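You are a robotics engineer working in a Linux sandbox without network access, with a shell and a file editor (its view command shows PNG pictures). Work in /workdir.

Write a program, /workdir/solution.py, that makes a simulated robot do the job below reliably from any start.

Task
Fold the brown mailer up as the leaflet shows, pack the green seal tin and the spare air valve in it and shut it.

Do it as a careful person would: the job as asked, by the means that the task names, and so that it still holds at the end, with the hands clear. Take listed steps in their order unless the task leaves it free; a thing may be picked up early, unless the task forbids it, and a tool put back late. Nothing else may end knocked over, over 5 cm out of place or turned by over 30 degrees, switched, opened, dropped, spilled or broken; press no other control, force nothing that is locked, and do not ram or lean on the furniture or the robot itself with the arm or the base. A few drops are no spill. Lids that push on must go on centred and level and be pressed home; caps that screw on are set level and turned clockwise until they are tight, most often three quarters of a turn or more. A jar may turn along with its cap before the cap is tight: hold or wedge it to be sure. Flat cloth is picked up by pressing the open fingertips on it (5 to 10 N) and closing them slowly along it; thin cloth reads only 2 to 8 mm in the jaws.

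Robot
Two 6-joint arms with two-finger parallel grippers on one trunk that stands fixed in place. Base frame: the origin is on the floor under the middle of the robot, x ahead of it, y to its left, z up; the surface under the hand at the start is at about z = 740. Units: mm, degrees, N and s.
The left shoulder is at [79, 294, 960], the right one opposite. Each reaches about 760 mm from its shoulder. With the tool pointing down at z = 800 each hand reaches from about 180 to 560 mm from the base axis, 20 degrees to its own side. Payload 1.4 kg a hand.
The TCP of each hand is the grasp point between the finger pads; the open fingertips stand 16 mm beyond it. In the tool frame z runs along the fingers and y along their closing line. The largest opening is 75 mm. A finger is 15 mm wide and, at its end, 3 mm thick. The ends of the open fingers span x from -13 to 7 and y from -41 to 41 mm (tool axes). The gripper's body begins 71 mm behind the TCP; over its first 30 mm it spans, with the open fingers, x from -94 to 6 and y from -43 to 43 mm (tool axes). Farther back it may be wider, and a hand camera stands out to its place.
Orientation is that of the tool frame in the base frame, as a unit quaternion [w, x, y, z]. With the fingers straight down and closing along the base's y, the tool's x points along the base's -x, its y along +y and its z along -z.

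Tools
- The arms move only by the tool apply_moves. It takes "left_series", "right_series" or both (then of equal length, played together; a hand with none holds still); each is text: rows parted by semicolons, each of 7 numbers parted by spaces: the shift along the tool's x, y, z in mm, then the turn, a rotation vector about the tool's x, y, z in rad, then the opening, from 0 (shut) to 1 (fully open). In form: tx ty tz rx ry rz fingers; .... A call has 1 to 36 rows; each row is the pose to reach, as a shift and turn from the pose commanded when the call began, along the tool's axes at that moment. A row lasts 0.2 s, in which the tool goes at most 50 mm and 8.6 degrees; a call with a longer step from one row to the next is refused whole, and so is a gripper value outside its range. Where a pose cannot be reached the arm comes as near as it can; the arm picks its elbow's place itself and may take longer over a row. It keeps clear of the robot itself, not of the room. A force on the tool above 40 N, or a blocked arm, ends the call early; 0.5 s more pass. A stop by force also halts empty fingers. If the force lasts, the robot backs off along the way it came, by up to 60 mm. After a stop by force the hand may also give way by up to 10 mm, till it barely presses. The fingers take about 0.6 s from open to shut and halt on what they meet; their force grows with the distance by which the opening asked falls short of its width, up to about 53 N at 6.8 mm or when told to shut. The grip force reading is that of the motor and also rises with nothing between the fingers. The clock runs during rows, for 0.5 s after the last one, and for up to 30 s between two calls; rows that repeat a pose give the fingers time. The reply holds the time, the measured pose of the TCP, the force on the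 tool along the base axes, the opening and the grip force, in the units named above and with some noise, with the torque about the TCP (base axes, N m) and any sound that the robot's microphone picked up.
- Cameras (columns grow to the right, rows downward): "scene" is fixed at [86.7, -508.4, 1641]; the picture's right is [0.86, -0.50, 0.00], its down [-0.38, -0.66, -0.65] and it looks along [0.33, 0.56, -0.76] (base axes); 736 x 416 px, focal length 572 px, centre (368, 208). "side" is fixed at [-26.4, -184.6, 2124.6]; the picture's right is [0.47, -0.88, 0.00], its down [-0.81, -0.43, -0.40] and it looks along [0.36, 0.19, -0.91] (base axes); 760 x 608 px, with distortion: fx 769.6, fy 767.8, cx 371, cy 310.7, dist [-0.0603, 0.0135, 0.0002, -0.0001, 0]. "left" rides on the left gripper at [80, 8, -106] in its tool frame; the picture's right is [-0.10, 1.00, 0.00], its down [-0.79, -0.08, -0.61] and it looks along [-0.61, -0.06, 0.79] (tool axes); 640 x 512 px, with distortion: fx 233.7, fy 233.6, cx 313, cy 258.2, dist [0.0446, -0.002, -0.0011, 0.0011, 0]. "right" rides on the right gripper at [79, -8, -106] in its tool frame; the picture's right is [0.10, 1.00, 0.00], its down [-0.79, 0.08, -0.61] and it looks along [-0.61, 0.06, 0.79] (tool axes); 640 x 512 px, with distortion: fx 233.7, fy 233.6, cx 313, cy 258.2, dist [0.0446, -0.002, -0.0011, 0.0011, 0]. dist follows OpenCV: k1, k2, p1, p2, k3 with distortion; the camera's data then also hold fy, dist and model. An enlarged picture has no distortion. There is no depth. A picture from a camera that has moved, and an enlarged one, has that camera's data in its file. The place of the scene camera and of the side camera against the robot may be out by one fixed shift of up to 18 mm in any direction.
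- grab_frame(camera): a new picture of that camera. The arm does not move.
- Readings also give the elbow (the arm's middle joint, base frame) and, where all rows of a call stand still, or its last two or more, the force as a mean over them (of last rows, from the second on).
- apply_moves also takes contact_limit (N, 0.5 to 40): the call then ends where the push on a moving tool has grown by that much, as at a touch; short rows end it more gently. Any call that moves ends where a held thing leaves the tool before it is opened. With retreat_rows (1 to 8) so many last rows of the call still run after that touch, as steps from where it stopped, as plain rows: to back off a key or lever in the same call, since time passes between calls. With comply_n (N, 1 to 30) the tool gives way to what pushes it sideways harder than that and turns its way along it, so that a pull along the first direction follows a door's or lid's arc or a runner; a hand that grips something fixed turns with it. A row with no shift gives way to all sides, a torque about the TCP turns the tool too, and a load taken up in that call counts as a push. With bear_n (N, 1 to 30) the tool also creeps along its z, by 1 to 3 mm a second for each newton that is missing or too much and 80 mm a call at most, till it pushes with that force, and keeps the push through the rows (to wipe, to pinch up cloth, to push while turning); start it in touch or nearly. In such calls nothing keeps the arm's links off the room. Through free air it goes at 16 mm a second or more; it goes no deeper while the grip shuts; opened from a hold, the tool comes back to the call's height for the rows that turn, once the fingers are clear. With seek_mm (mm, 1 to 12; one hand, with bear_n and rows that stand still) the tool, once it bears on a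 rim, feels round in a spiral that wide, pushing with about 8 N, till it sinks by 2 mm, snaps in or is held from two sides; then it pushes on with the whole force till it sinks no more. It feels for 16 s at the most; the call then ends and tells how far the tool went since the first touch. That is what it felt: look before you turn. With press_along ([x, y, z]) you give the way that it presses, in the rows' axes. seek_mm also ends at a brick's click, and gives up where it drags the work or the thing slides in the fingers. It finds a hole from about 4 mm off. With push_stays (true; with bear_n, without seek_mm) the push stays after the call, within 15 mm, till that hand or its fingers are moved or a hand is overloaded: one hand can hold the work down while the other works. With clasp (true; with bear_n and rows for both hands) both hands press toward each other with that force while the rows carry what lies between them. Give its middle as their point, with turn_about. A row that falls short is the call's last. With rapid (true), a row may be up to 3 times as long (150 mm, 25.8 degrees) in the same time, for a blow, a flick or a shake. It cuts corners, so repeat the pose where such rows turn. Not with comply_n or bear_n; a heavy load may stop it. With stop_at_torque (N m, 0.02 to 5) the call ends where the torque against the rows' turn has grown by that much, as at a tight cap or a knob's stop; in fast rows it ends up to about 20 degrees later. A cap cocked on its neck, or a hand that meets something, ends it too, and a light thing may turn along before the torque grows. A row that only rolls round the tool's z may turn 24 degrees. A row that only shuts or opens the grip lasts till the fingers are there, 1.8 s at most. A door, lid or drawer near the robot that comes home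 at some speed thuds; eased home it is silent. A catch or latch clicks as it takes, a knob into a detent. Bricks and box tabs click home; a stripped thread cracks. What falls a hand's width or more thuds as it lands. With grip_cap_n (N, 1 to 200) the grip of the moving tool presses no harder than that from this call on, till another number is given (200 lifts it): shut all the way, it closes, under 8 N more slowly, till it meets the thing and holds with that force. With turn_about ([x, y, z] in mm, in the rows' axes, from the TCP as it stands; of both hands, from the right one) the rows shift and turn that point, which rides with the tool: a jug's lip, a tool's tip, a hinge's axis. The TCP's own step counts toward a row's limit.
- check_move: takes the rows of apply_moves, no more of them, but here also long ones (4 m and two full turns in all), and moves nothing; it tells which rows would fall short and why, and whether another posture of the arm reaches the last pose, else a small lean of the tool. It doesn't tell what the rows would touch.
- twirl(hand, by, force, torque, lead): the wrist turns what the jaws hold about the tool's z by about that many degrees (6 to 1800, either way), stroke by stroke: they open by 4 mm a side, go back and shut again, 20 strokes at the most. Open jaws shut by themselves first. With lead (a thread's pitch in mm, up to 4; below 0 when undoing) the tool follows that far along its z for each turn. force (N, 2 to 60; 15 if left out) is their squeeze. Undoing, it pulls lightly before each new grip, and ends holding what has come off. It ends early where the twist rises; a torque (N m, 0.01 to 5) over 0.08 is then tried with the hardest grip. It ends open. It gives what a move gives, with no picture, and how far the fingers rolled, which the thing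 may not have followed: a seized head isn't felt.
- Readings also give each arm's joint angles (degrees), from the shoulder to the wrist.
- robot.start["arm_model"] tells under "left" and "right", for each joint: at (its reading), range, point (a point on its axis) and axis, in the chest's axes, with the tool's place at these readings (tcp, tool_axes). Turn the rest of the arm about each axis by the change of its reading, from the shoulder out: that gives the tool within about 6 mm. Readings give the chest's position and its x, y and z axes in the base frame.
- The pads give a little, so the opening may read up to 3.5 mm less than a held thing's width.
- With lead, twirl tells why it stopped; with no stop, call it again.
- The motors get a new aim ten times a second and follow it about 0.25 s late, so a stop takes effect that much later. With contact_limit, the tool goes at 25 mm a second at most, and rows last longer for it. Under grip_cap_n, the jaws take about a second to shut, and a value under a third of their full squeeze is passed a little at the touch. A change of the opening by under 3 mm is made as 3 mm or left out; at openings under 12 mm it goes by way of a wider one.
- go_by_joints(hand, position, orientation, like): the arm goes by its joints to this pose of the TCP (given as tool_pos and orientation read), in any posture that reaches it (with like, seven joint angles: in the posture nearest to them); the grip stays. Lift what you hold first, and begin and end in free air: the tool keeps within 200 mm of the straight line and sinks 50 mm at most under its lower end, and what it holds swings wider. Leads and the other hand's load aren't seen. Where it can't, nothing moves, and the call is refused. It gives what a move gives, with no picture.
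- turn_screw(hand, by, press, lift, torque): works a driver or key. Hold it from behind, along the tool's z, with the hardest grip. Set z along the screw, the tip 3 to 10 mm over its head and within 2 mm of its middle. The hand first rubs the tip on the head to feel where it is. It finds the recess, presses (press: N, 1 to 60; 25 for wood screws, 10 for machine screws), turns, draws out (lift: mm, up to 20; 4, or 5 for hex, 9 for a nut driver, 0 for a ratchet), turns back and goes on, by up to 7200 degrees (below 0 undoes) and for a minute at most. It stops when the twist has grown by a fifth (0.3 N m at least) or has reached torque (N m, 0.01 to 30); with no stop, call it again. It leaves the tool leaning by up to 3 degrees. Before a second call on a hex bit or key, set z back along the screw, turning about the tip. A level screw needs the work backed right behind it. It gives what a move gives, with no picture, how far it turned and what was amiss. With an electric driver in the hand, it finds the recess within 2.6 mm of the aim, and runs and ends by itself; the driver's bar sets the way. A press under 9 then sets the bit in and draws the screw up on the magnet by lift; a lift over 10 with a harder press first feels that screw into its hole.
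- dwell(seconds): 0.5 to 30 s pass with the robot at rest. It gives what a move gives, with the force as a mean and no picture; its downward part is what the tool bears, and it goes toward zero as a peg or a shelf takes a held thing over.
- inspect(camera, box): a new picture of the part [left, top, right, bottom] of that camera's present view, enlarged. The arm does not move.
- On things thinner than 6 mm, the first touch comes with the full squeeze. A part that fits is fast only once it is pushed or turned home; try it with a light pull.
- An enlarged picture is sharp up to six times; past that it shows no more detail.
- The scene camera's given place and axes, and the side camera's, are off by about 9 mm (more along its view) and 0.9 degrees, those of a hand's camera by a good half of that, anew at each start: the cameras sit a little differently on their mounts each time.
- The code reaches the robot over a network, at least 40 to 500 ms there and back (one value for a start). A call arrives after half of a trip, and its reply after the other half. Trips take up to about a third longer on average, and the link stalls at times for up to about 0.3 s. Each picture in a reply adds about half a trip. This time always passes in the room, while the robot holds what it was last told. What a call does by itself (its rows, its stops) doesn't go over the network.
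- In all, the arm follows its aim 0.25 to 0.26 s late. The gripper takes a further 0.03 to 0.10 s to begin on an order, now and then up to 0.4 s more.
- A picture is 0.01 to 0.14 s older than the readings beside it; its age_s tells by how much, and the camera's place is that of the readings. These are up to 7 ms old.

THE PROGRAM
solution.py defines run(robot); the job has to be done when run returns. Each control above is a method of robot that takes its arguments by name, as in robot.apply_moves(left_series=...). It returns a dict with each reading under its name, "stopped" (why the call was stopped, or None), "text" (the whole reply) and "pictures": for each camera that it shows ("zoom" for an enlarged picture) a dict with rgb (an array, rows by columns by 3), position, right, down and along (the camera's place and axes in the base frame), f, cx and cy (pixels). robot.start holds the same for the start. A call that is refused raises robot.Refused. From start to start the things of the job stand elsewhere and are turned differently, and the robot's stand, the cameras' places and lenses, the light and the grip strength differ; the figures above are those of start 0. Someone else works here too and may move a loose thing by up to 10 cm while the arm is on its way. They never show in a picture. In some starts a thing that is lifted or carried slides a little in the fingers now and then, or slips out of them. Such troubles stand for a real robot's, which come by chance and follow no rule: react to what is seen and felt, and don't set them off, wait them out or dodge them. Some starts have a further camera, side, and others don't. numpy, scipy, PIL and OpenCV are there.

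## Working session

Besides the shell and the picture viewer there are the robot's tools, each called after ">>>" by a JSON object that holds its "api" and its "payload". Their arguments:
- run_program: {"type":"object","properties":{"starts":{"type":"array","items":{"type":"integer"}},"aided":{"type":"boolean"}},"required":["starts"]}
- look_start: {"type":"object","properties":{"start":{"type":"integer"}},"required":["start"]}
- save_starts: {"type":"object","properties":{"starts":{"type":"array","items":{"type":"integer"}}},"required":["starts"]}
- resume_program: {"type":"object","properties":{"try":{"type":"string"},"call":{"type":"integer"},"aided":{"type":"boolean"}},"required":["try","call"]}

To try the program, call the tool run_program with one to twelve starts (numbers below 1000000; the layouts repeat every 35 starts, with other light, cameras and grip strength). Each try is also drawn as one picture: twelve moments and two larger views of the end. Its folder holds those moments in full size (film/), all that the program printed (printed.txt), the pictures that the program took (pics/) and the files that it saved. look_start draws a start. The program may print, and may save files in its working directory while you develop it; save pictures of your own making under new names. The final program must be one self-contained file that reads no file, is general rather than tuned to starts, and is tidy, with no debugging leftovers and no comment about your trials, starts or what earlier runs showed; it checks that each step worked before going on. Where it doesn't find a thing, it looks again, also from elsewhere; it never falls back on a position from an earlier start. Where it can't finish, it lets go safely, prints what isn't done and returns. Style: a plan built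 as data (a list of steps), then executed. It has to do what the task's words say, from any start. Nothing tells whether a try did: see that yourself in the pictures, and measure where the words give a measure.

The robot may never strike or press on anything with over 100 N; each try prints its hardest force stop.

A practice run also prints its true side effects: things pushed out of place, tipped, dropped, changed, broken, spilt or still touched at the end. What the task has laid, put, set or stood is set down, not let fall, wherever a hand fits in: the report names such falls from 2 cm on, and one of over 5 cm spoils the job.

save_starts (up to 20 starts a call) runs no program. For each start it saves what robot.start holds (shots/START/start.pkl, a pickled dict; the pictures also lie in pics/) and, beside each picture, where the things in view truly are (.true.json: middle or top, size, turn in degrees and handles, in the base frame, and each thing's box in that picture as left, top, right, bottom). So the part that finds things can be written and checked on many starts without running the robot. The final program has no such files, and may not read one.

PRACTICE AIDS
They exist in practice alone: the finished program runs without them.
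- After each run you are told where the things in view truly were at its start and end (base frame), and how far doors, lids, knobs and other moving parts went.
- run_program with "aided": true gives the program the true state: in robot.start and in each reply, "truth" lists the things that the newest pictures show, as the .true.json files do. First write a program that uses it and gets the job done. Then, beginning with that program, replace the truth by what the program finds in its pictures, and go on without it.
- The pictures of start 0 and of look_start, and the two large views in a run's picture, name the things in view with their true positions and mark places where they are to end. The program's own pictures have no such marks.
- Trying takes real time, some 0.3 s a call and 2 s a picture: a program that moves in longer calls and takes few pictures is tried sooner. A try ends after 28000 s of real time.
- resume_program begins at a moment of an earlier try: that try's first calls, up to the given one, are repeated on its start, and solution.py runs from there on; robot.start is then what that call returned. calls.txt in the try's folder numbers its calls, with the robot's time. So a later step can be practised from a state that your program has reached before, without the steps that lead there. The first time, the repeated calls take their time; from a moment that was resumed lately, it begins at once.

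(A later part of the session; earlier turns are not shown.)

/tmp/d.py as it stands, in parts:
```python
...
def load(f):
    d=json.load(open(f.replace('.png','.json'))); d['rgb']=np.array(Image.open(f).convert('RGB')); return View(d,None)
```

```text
truly, at the end (base frame, mm): brown mailer middle [434.0, -3.0, 741.0], turned -110.0 degrees; green seal tin middle [445.0, 21.0, 751.0], turned -34.0 degrees; brown mailer inside top [438.0, -4.0, 743.0], turned -110.0 degrees; spare air valve middle [421.0, -38.0, 752.0], turned -21.0 degrees; brown mailer right wall top middle [402.0, -87.0, 803.0], turned to 86.9 degrees (shut 90.0, open 0.0); brown mailer right outer wall middle [401.0, -90.0, 772.0], turned to 89.6 degrees (shut 90.0, open 0.0); brown mailer right front ear middle [375.0, -77.0, 771.0], turned to 89.4 degrees (shut 90.0, open 0.0); brown mailer right inner wall middle [404.0, -84.0, 773.0], turned to 92.4 degrees (shut 90.0, open 0.0); brown mailer right lid wing middle [407.0, -79.0, 778.0], turned to 94.1 degrees (shut 90.0, open 0.0); brown mailer right back ear middle [429.0, -97.0, 770.0], turned to 89.5 degrees (shut 90.0, open 0.0); brown mailer left front ear middle [438.0, 92.0, 771.0], turned to 89.5 degrees (shut 90.0, open 0.0); brown mailer left wall top middle [466.0, 82.0, 803.0], turned to 80.1 degrees (shut 90.0, open 0.0); brown mailer left outer wall middle [467.0, 85.0, 772.0], turned to 89.6 degrees (shut 90.0, open 0.0); brown mailer left inner wall middle [464.0, 78.0, 774.0], turned to 99.1 degrees (shut 90.0, open 0.0); brown mailer left lid wing middle [463.0, 72.0, 778.0], turned to 94.4 degrees (shut 90.0, open 0.0); brown mailer front wall middle [385.0, 15.0, 772.0], turned to 89.2 degrees (shut 90.0, open 0.0)
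truly, parts that move: brown mailer left back ear turns from 90 (shut) to 0 (open) degrees: 0 at the start, -0.2 to 154 on the way, 89.5 at the end; brown mailer left lid wing turns from 90 (shut) to 0 (open) degrees: 0 at the start, 0 to 161.6 on the way, 94.4 at the end; brown mailer left outer wall turns from 90 (shut) to 0 (open) degrees: -0 at the start, -1.4 to 90.4 on the way, 89.6 at the end; brown mailer left wall top turns from 90 (shut) to 0 (open) degrees: -0 at the start, -0 to 99.5 on the way, 80.1 at the end; brown mailer left inner wall turns from 90 (shut) to 0 (open) degrees: -0 at the start, -0 to 110.8 on the way, 99.1 at the end; brown mailer back wall turns from 90 (shut) to 0 (open) degrees: -0 at the start, -0 to 136.4 on the way, 91.2 at the end; brown mailer lid turns from 90 (shut) to 0 (open) degrees: -0 at the start, -18.6 to 91.5 on the way, 91.4 at the end; brown mailer left front ear turns from 90 (shut) to 0 (open) degrees: -0 at the start, -21 to 164.5 on the way, 89.5 at the end
The mailer is folded, packed and shut.

start 147: the program ran to its end; ended at 943 s after 580 calls; force stops 0; side effects: none; picture: runs/166_start147/film.png
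truly, at the start (base frame, mm): brown mailer middle [457.0, -72.0, 741.0], turned -95.0 degrees; green seal tin middle [393.0, 269.0, 748.0], turned 175.0 degrees; brown mailer inside top [461.0, -72.0, 743.0], turned -95.0 degrees; spare air valve middle [323.0, -233.0, 749.0], turned 28.0 degrees; brown mailer right front ear middle [367.0, -176.0, 741.0], turned to -0.0 degrees (shut 90.0, open 0.0); brown mailer left front ear middle [387.0, 48.0, 741.0], turned to -0.0 degrees (shut 90.0, open 0.0); brown mailer right outer wall middle [446.0, -195.0, 741.0], turned to -0.0 degrees (shut 90.0, open 0.0); brown mailer right wall top middle [443.0, -229.0, 741.0], turned to -0.0 degrees (shut 90.0, open 0.0); brown mailer right inner wall middle [440.0, -262.0, 741.0], turned to -0.0 degrees (shut 90.0, open 0.0); brown mailer front wall middle [376.0, -64.0, 741.0], turned to 0.0 degrees (shut 90.0, open 0.0); brown mailer left outer wall middle [469.0, 52.0, 741.0], turned to -0.0 degrees (shut 90.0, open 0.0); brown mailer left wall top middle [472.0, 85.0, 741.0], turned to -0.0 degrees (shut 90.0, open 0.0); brown mailer left inner wall middle [475.0, 118.0, 741.0], turned to -0.0 degrees (shut 90.0, open 0.0); brown mailer right back ear middle [527.0, -191.0, 741.0], turned to 0.0 degrees (shut 90.0, open 0.0); brown mailer back wall middle [539.0, -79.0, 741.0], turned to -0.0 degrees (shut 90.0, open 0.0); brown mailer left back ear middle [548.0, 33.0, 741.0], turned to 0.0 degrees (shut 90.0, open 0.0)
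truly, at the end (base frame, mm): brown mailer middle [436.0, -2.0, 741.0], turned -106.0 degrees; green seal tin middle [443.0, 25.0, 751.0], turned 159.0 degrees; brown mailer inside top [440.0, -3.0, 743.0], turned -106.0 degrees; spare air valve middle [426.0, -34.0, 752.0], turned -15.0 degrees; brown mailer right wall top middle [411.0, -88.0, 803.0], turned to 82.8 degrees (shut 90.0, open 0.0); brown mailer right front ear middle [382.0, -80.0, 771.0], turned to 89.5 degrees (shut 90.0, open 0.0); brown mailer right outer wall middle [410.0, -91.0, 772.0], turned to 89.6 degrees (shut 90.0, open 0.0); brown mailer right inner wall middle [412.0, -84.0, 774.0], turned to 96.5 degrees (shut 90.0, open 0.0); brown mailer right lid wing middle [415.0, -79.0, 778.0], turned to 95.2 degrees (shut 90.0, open 0.0); brown mailer right back ear middle [438.0, -96.0, 770.0], turned to 89.5 degrees (shut 90.0, open 0.0); brown mailer left front ear middle [433.0, 93.0, 771.0], turned to 89.5 degrees (shut 90.0, open 0.0); brown mailer left wall top middle [461.0, 85.0, 803.0], turned to 79.7 degrees (shut 90.0, open 0.0); brown mailer left outer wall middle [462.0, 88.0, 772.0], turned to 89.6 degrees (shut 90.0, open 0.0); brown mailer left inner wall middle [460.0, 81.0, 774.0], turned to 99.5 degrees (shut 90.0, open 0.0); brown mailer left lid wing middle [460.0, 75.0, 778.0], turned to 95.6 degrees (shut 90.0, open 0.0); brown mailer front wall middle [386.0, 13.0, 772.0], turned to 89.2 degrees (shut 90.0, open 0.0)
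truly, parts that move: brown mailer right front ear turns from 90 (shut) to 0 (open) degrees: -0 at the start, -21.2 to 164.7 on the way, 89.5 at the end; brown mailer left front ear turns from 90 (shut) to 0 (open) degrees: -0 at the start, -21.2 to 165.1 on the way, 89.5 at the end; brown mailer right outer wall turns from 90 (shut) to 0 (open) degrees: -0 at the start, -1.4 to 90.4 on the way, 89.6 at the end; brown mailer right wall top turns from 90 (shut) to 0 (open) degrees: -0 at the start, -0.1 to 98.8 on the way, 82.8 at the end; brown mailer right inner wall turns from 90 (shut) to 0 (open) degrees: -0 at the start, -0.1 to 111.1 on the way, 96.5 at the end; brown mailer front wall turns from 90 (shut) to 0 (open) degrees: 0 at the start, -3.1 to 145.7 on the way, 89.2 at the end; brown mailer left outer wall turns from 90 (shut) to 0 (open) degrees: -0 at the start, -1.4 to 90.4 on the way, 89.6 at the end; brown mailer left wall top turns from 90 (shut) to 0 (open) degrees: -0 at the start, -0 to 99.4 on the way, 79.7 at the end
The mailer is folded, packed and shut.

start 148: the program ran to its end; ended at 904 s after 557 calls; force stops 0; side effects: none; picture: runs/166_start148/film.png
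truly, at the start (base frame, mm): brown mailer middle [367.0, -88.0, 741.0], turned -74.0 degrees; green seal tin middle [231.0, 227.0, 748.0], turned -59.0 degrees; brown mailer inside top [371.0, -87.0, 743.0], turned -74.0 degrees; spare air valve middle [278.0, -334.0, 749.0], turned -161.0 degrees; brown mailer left front ear middle [259.0, -1.0, 741.0], turned to -0.0 degrees (shut 90.0, open 0.0); brown mailer left wall top middle [324.0, 64.0, 741.0], turned to -0.0 degrees (shut 90.0, open 0.0); brown mailer left outer wall middle [333.0, 31.0, 741.0], turned to -0.0 degrees (shut 90.0, open 0.0); brown mailer left inner wall middle [315.0, 96.0, 741.0], turned to -0.0 degrees (shut 90.0, open 0.0); brown mailer right front ear middle [320.0, -218.0, 741.0], turned to -0.0 degrees (shut 90.0, open 0.0); brown mailer front wall middle [288.0, -110.0, 741.0], turned to 0.0 degrees (shut 90.0, open 0.0); brown mailer left back ear middle [414.0, 42.0, 741.0], turned to 0.0 degrees (shut 90.0, open 0.0); brown mailer right outer wall middle [400.0, -207.0, 741.0], turned to -0.0 degrees (shut 90.0, open 0.0); brown mailer right wall top middle [409.0, -240.0, 741.0], turned to -0.0 degrees (shut 90.0, open 0.0); brown mailer right inner wall middle [418.0, -272.0, 741.0], turned to -0.0 degrees (shut 90.0, open 0.0); brown mailer back wall middle [446.0, -66.0, 741.0], turned to -0.0 degrees (shut 90.0, open 0.0); brown mailer left lid wing middle [495.0, 56.0, 741.0], turned to 0.0 degrees (shut 90.0, open 0.0)
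truly, at the end (base frame, mm): brown mailer middle [379.0, 26.0, 741.0], turned -104.0 degrees; green seal tin middle [389.0, 50.0, 751.0], turned 15.0 degrees; brown mailer inside top [383.0, 25.0, 743.0], turned -104.0 degrees; spare air valve middle [372.0, -2.0, 752.0], turned 163.0 degrees; brown mailer right wall top middle [356.0, -61.0, 803.0], turned to 82.0 degrees (shut 90.0, open 0.0); brown mailer right outer wall middle [356.0, -65.0, 772.0], turned to 89.6 degrees (shut 90.0, open 0.0); brown mailer right inner wall middle [357.0, -58.0, 774.0], turned to 97.3 degrees (shut 90.0, open 0.0); brown mailer right lid wing middle [360.0, -52.0, 778.0], turned to 94.8 degrees (shut 90.0, open 0.0); brown mailer left wall top middle [401.0, 113.0, 803.0], turned to 82.0 degrees (shut 90.0, open 0.0); brown mailer left front ear middle [372.0, 120.0, 771.0], turned to 89.5 degrees (shut 90.0, open 0.0); brown mailer left outer wall middle [402.0, 117.0, 772.0], turned to 89.6 degrees (shut 90.0, open 0.0); brown mailer left inner wall middle [400.0, 110.0, 774.0], turned to 97.3 degrees (shut 90.0, open 0.0); brown mailer left lid wing middle [400.0, 103.0, 778.0], turned to 94.9 degrees (shut 90.0, open 0.0); brown mailer left back ear middle [428.0, 106.0, 770.0], turned to 89.5 degrees (shut 90.0, open 0.0); brown mailer lid middle [379.0, 26.0, 800.0], turned to 91.5 degrees (shut 90.0, open 0.0); brown mailer front wall middle [328.0, 39.0, 772.0], turned to 89.2 degrees (shut 90.0, open 0.0)
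truly, parts that move: brown mailer left front ear turns from 90 (shut) to 0 (open) degrees: -0 at the start, -21.6 to 164.8 on the way, 89.5 at the end; brown mailer left wall top turns from 90 (shut) to 0 (open) degrees: -0 at the start, -0 to 98.3 on the way, 82 at the end; brown mailer left outer wall turns from 90 (shut) to 0 (open) degrees: -0 at the start, -1.4 to 90.3 on the way, 89.6 at the end; brown mailer left inner wall turns from 90 (shut) to 0 (open) degrees: -0 at the start, -0 to 111.3 on the way, 97.3 at the end; brown mailer right front ear turns from 90 (shut) to 0 (open) degrees: -0 at the start, -21.6 to 164.3 on the way, 89.5 at the end; brown mailer front wall turns from 90 (shut) to 0 (open) degrees: 0 at the start, -5.4 to 145.9 on the way, 89.2 at the end; brown mailer left back ear turns from 90 (shut) to 0 (open) degrees: 0 at the start, -0.2 to 157.8 on the way, 89.5 at the end; brown mailer right outer wall turns from 90 (shut) to 0 (open) degrees: -0 at the start, -1.9 to 90.4 on the way, 89.6 at the end
The mailer is folded, packed and shut.

start 149: the program ran to its end; ended at 796 s after 541 calls; force stops 0; side effects: none; picture: runs/166_start149/film.png
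truly, at the start (base frame, mm): brown mailer middle [471.0, 15.0, 741.0], turned -128.0 degrees; green seal tin middle [407.0, 452.0, 748.0], turned 66.0 degrees; brown mailer inside top [474.0, 13.0, 743.0], turned -128.0 degrees; spare air valve middle [476.0, -233.0, 749.0], turned -9.0 degrees; brown mailer right inner wall middle [354.0, -136.0, 741.0], turned to -0.0 degrees (shut 90.0, open 0.0); brown mailer right wall top middle [374.0, -110.0, 741.0], turned to -0.0 degrees (shut 90.0, open 0.0); leaflet middle [681.0, 456.0, 873.0], turned -91.0 degrees; brown mailer right back ear middle [466.0, -123.0, 741.0], turned to 0.0 degrees (shut 90.0, open 0.0); brown mailer right lid wing middle [535.0, -167.0, 741.0], turned to 0.0 degrees (shut 90.0, open 0.0); brown mailer right outer wall middle [395.0, -83.0, 741.0], turned to -0.0 degrees (shut 90.0, open 0.0)
truly, at the end (base frame, mm): brown mailer middle [425.0, -11.0, 741.0], turned -112.0 degrees; green seal tin middle [434.0, 14.0, 751.0], turned 42.0 degrees; brown mailer inside top [429.0, -12.0, 743.0], turned -112.0 degrees; spare air valve middle [412.0, -44.0, 752.0], turned -21.0 degrees; brown mailer right wall top middle [392.0, -95.0, 803.0], turned to 82.0 degrees (shut 90.0, open 0.0); brown mailer right outer wall middle [391.0, -98.0, 772.0], turned to 89.6 degrees (shut 90.0, open 0.0); brown mailer right front ear middle [365.0, -84.0, 771.0], turned to 89.5 degrees (shut 90.0, open 0.0); brown mailer right inner wall middle [393.0, -91.0, 774.0], turned to 97.3 degrees (shut 90.0, open 0.0); brown mailer right lid wing middle [397.0, -86.0, 778.0], turned to 94.9 degrees (shut 90.0, open 0.0); brown mailer right back ear middle [418.0, -105.0, 770.0], turned to 89.5 degrees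 (shut 90.0, open 0.0); brown mailer left front ear middle [431.0, 84.0, 771.0], turned to 89.5 degrees (shut 90.0, open 0.0); brown mailer left wall top middle [458.0, 73.0, 803.0], turned to 81.5 degrees (shut 90.0, open 0.0); brown mailer left outer wall middle [459.0, 76.0, 772.0], turned to 89.6 degrees (shut 90.0, open 0.0); brown mailer left inner wall middle [457.0, 70.0, 774.0], turned to 97.8 degrees (shut 90.0, open 0.0); brown mailer left lid wing middle [456.0, 63.0, 778.0], turned to 94.6 degrees (shut 90.0, open 0.0); brown mailer front wall middle [377.0, 8.0, 772.0], turned to 89.2 degrees (shut 90.0, open 0.0)
truly, parts that move: brown mailer right inner wall turns from 90 (shut) to 0 (open) degrees: -0 at the start, -0.1 to 111.5 on the way, 97.3 at the end; brown mailer right wall top turns from 90 (shut) to 0 (open) degrees: -0 at the start, -0.1 to 98.1 on the way, 82 at the end; brown mailer right back ear turns from 90 (shut) to 0 (open) degrees: 0 at the start, -0.1 to 147.7 on the way, 89.5 at the end; brown mailer right lid wing turns from 90 (shut) to 0 (open) degrees: 0 at the start, 0 to 162.6 on the way, 94.9 at the end; brown mailer right outer wall turns from 90 (shut) to 0 (open) degrees: -0 at the start, -1.7 to 90.4 on the way, 89.6 at the end; brown mailer left front ear turns from 90 (shut) to 0 (open) degrees: -0 at the start, -20.2 to 166 on the way, 89.5 at the end; brown mailer front wall turns from 90 (shut) to 0 (open) degrees: 0 at the start, -3.4 to 145.4 on the way, 89.2 at the end; brown mailer right front ear turns from 90 (shut) to 0 (open) degrees: -0 at the start, -20.2 to 165.1 on the way, 89.5 at the end
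The mailer is folded, packed and shut.

start 150: the program ran to its end; ended at 903 s after 562 calls; force stops 0; side effects: none; picture: runs/166_start150/film.png
truly, at the start (base frame, mm): brown mailer middle [517.0, 24.0, 741.0], turned 73.0 degrees; green seal tin middle [496.0, 315.0, 748.0], turned -101.0 degrees; brown mailer inside top [514.0, 25.0, 743.0], turned 73.0 degrees; spare air valve middle [716.0, -259.0, 749.0], turned -33.0 degrees; brown mailer left inner wall middle [461.0, -158.0, 741.0], turned to -0.0 degrees (shut 90.0, open 0.0); brown mailer right lid wing middle [393.0, 172.0, 741.0], turned to 0.0 degrees (shut 90.0, open 0.0); brown mailer left wall top middle [471.0, -127.0, 741.0], turned to -0.0 degrees (shut 90.0, open 0.0)
truly, at the end (base frame, mm): brown mailer middle [437.0, -3.0, 741.0], turned -110.0 degrees; green seal tin middle [456.0, 17.0, 751.0], turned -112.0 degrees; brown mailer inside top [441.0, -4.0, 743.0], turned -110.0 degrees; spare air valve middle [421.0, -34.0, 752.0], turned -19.0 degrees; brown mailer right wall top middle [406.0, -88.0, 803.0], turned to 84.7 degrees (shut 90.0, open 0.0); brown mailer right outer wall middle [405.0, -91.0, 772.0], turned to 89.6 degrees (shut 90.0, open 0.0); brown mailer right front ear middle [379.0, -78.0, 771.0], turned to 89.4 degrees (shut 90.0, open 0.0); brown mailer right inner wall middle [408.0, -84.0, 773.0], turned to 94.6 degrees (shut 90.0, open 0.0); brown mailer left wall top middle [468.0, 82.0, 803.0], turned to 80.9 degrees (shut 90.0, open 0.0); brown mailer left outer wall middle [469.0, 85.0, 772.0], turned to 89.6 degrees (shut 90.0, open 0.0); brown mailer left inner wall middle [466.0, 78.0, 774.0], turned to 98.4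 degrees (shut 90.0, open 0.0); brown mailer left lid wing middle [466.0, 72.0, 778.0], turned to 94.9 degrees (shut 90.0, open 0.0); brown mailer front wall middle [388.0, 15.0, 772.0], turned to 89.2 degrees (shut 90.0, open 0.0); brown mailer tuck flap middle [391.0, 14.0, 771.0], turned to 88.1 degrees (shut 90.0, open 0.0); brown mailer lid middle [437.0, -3.0, 800.0], turned to 91.4 degrees (shut 90.0, open 0.0); brown mailer left back ear middle [494.0, 72.0, 770.0], turned to 89.5 degrees (shut 90.0, open 0.0)
truly, parts that move: brown mailer left inner wall turns from 90 (shut) to 0 (open) degrees: -0 at the start, -0 to 111.1 on the way, 98.4 at the end; brown mailer right lid wing turns from 90 (shut) to 0 (open) degrees: 0 at the start, 0 to 159.9 on the way, 93.6 at the end; brown mailer left wall top turns from 90 (shut) to 0 (open) degrees: -0 at the start, -0 to 99.5 on the way, 80.9 at the end; brown mailer tuck flap turns from 90 (shut) to 0 (open) degrees: -0 at the start, -1.5 to 126 on the way, 88.1 at the end; brown mailer lid turns from 90 (shut) to 0 (open) degrees: -0 at the start, -19.4 to 91.5 on the way, 91.4 at the end; brown mailer right back ear turns from 90 (shut) to 0 (open) degrees: 0 at the start, -4.7 to 151.3 on the way, 89.5 at the end; brown mailer back wall turns from 90 (shut) to 0 (open) degrees: -0 at the start, -0 to 137.1 on the way, 91.2 at the end; brown mailer left lid wing turns from 90 (shut) to 0 (open) degrees: 0 at the start, 0 to 162.3 on the way, 94.9 at the end
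pack the tin: the tin is not in the jaws
The mailer is folded, packed and shut.
```

```bash
cd /workdir; cmp solution.py runs/166_start150/solution.py && echo "solution.py is the version that was run"; python3 - <<'EOF'
from PIL import Image, ImageDraw
import glob, json, sys
import numpy as np
sys.path.insert(0,'/workdir')
starts=[131,137,141,142,143,144,145,146,147,148,149,150]
W=Image.new('RGB',(320*6,256*4))
for i,s in enumerate(starts):
    fs=sorted(glob.glob(f'runs/166_start{s}/pics/*_left.png'))
    rs=sorted(glob.glob(f'runs/166_start{s}/pics/*_right.png'))
    def over(f):
        d=json.load(open(f.replace('.png','.json'))); p=d['position']; return abs(p[1])<170 and d['along'][2]<-0.75
    def green(f):
        a=np.float32(Image.open(f).convert('RGB').resize((160,128))); r,g,b=a[...,0],a[...,1],a[...,2]
        return ((2*g-r-b)/(2*g+r+b+40)>0.08).sum()
    inside=[f for f in fs[-30:] if over(f) and green(f)>30]
    for k,f in enumerate((inside[-1] if inside and s!=145 else [f for f in rs if over(f)][-1], rs[-1])):
        im=Image.open(f).convert('RGB').resize((320,256)); ImageDraw.Draw(im).text((4,4),f'{s} {f.split("/")[-1]}',fill=(255,255,0))
        W.paste(im,(320*((2*i+k)%6),256*((2*i+k)//6)))
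W.save('/tmp/end166.png')
EOF
```

```text
solution.py is the version that was run
```

View /tmp/end166.png

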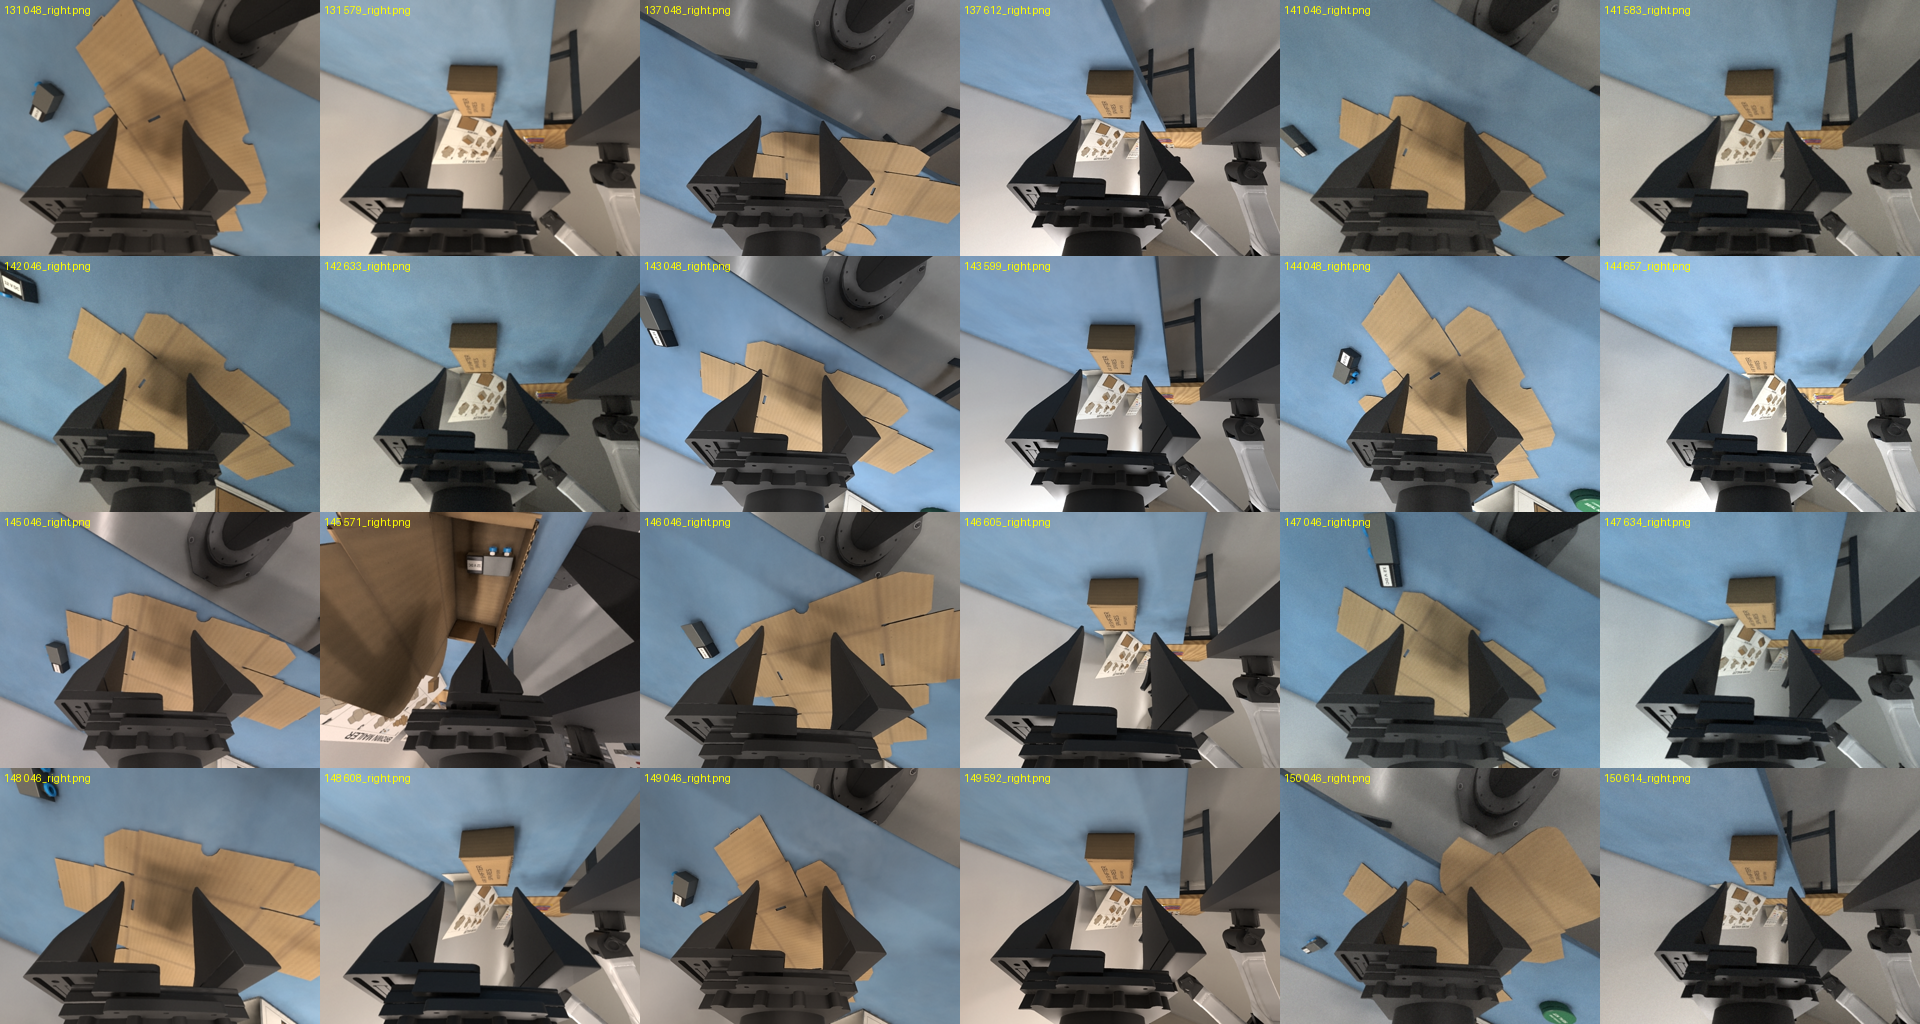

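```bash
cd /workdir; python3 - <<'EOF'
from PIL import Image, ImageDraw
import glob, numpy as np
fs=sorted(glob.glob('runs/166_start143/pics/*_left.png'))[-30:]
def green(f):
    a=np.float32(Image.open(f).convert('RGB').resize((160,128))); r,g,b=a[...,0],a[...,1],a[...,2]
    return ((2*g-r-b)/(2*g+r+b+40)>0.08).sum()
fs=[f for f in fs if green(f)>25][-3:]
W=Image.new('RGB',(480*3,384))
for i,f in enumerate(fs):
    im=Image.open(f).convert('RGB').resize((480,384)); ImageDraw.Draw(im).text((4,4),f.split('/')[-1],fill=(255,255,0)); W.paste(im,(480*i,0))
W.save('/tmp/tin143.png')
EOF
```

```text
(no output)
```

View /tmp/tin143.png

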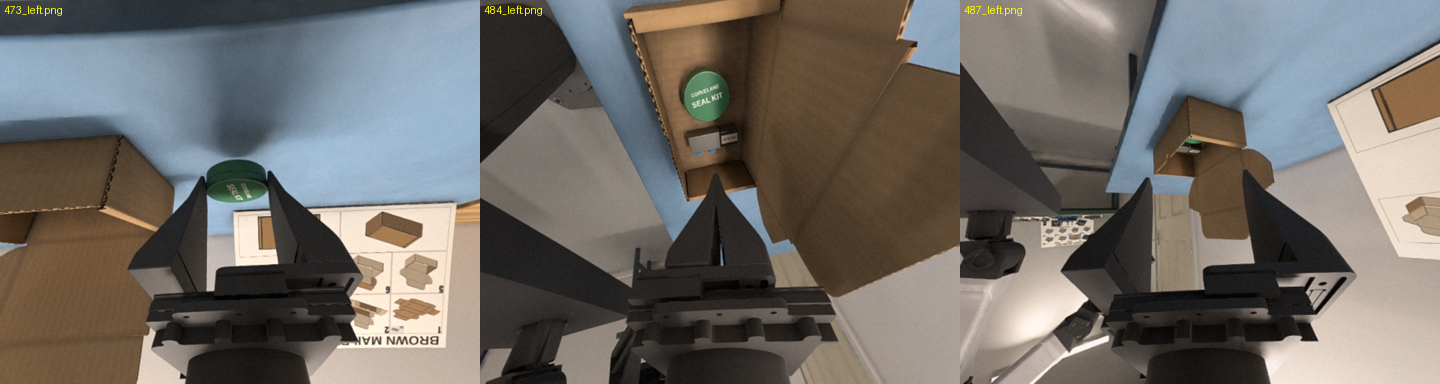

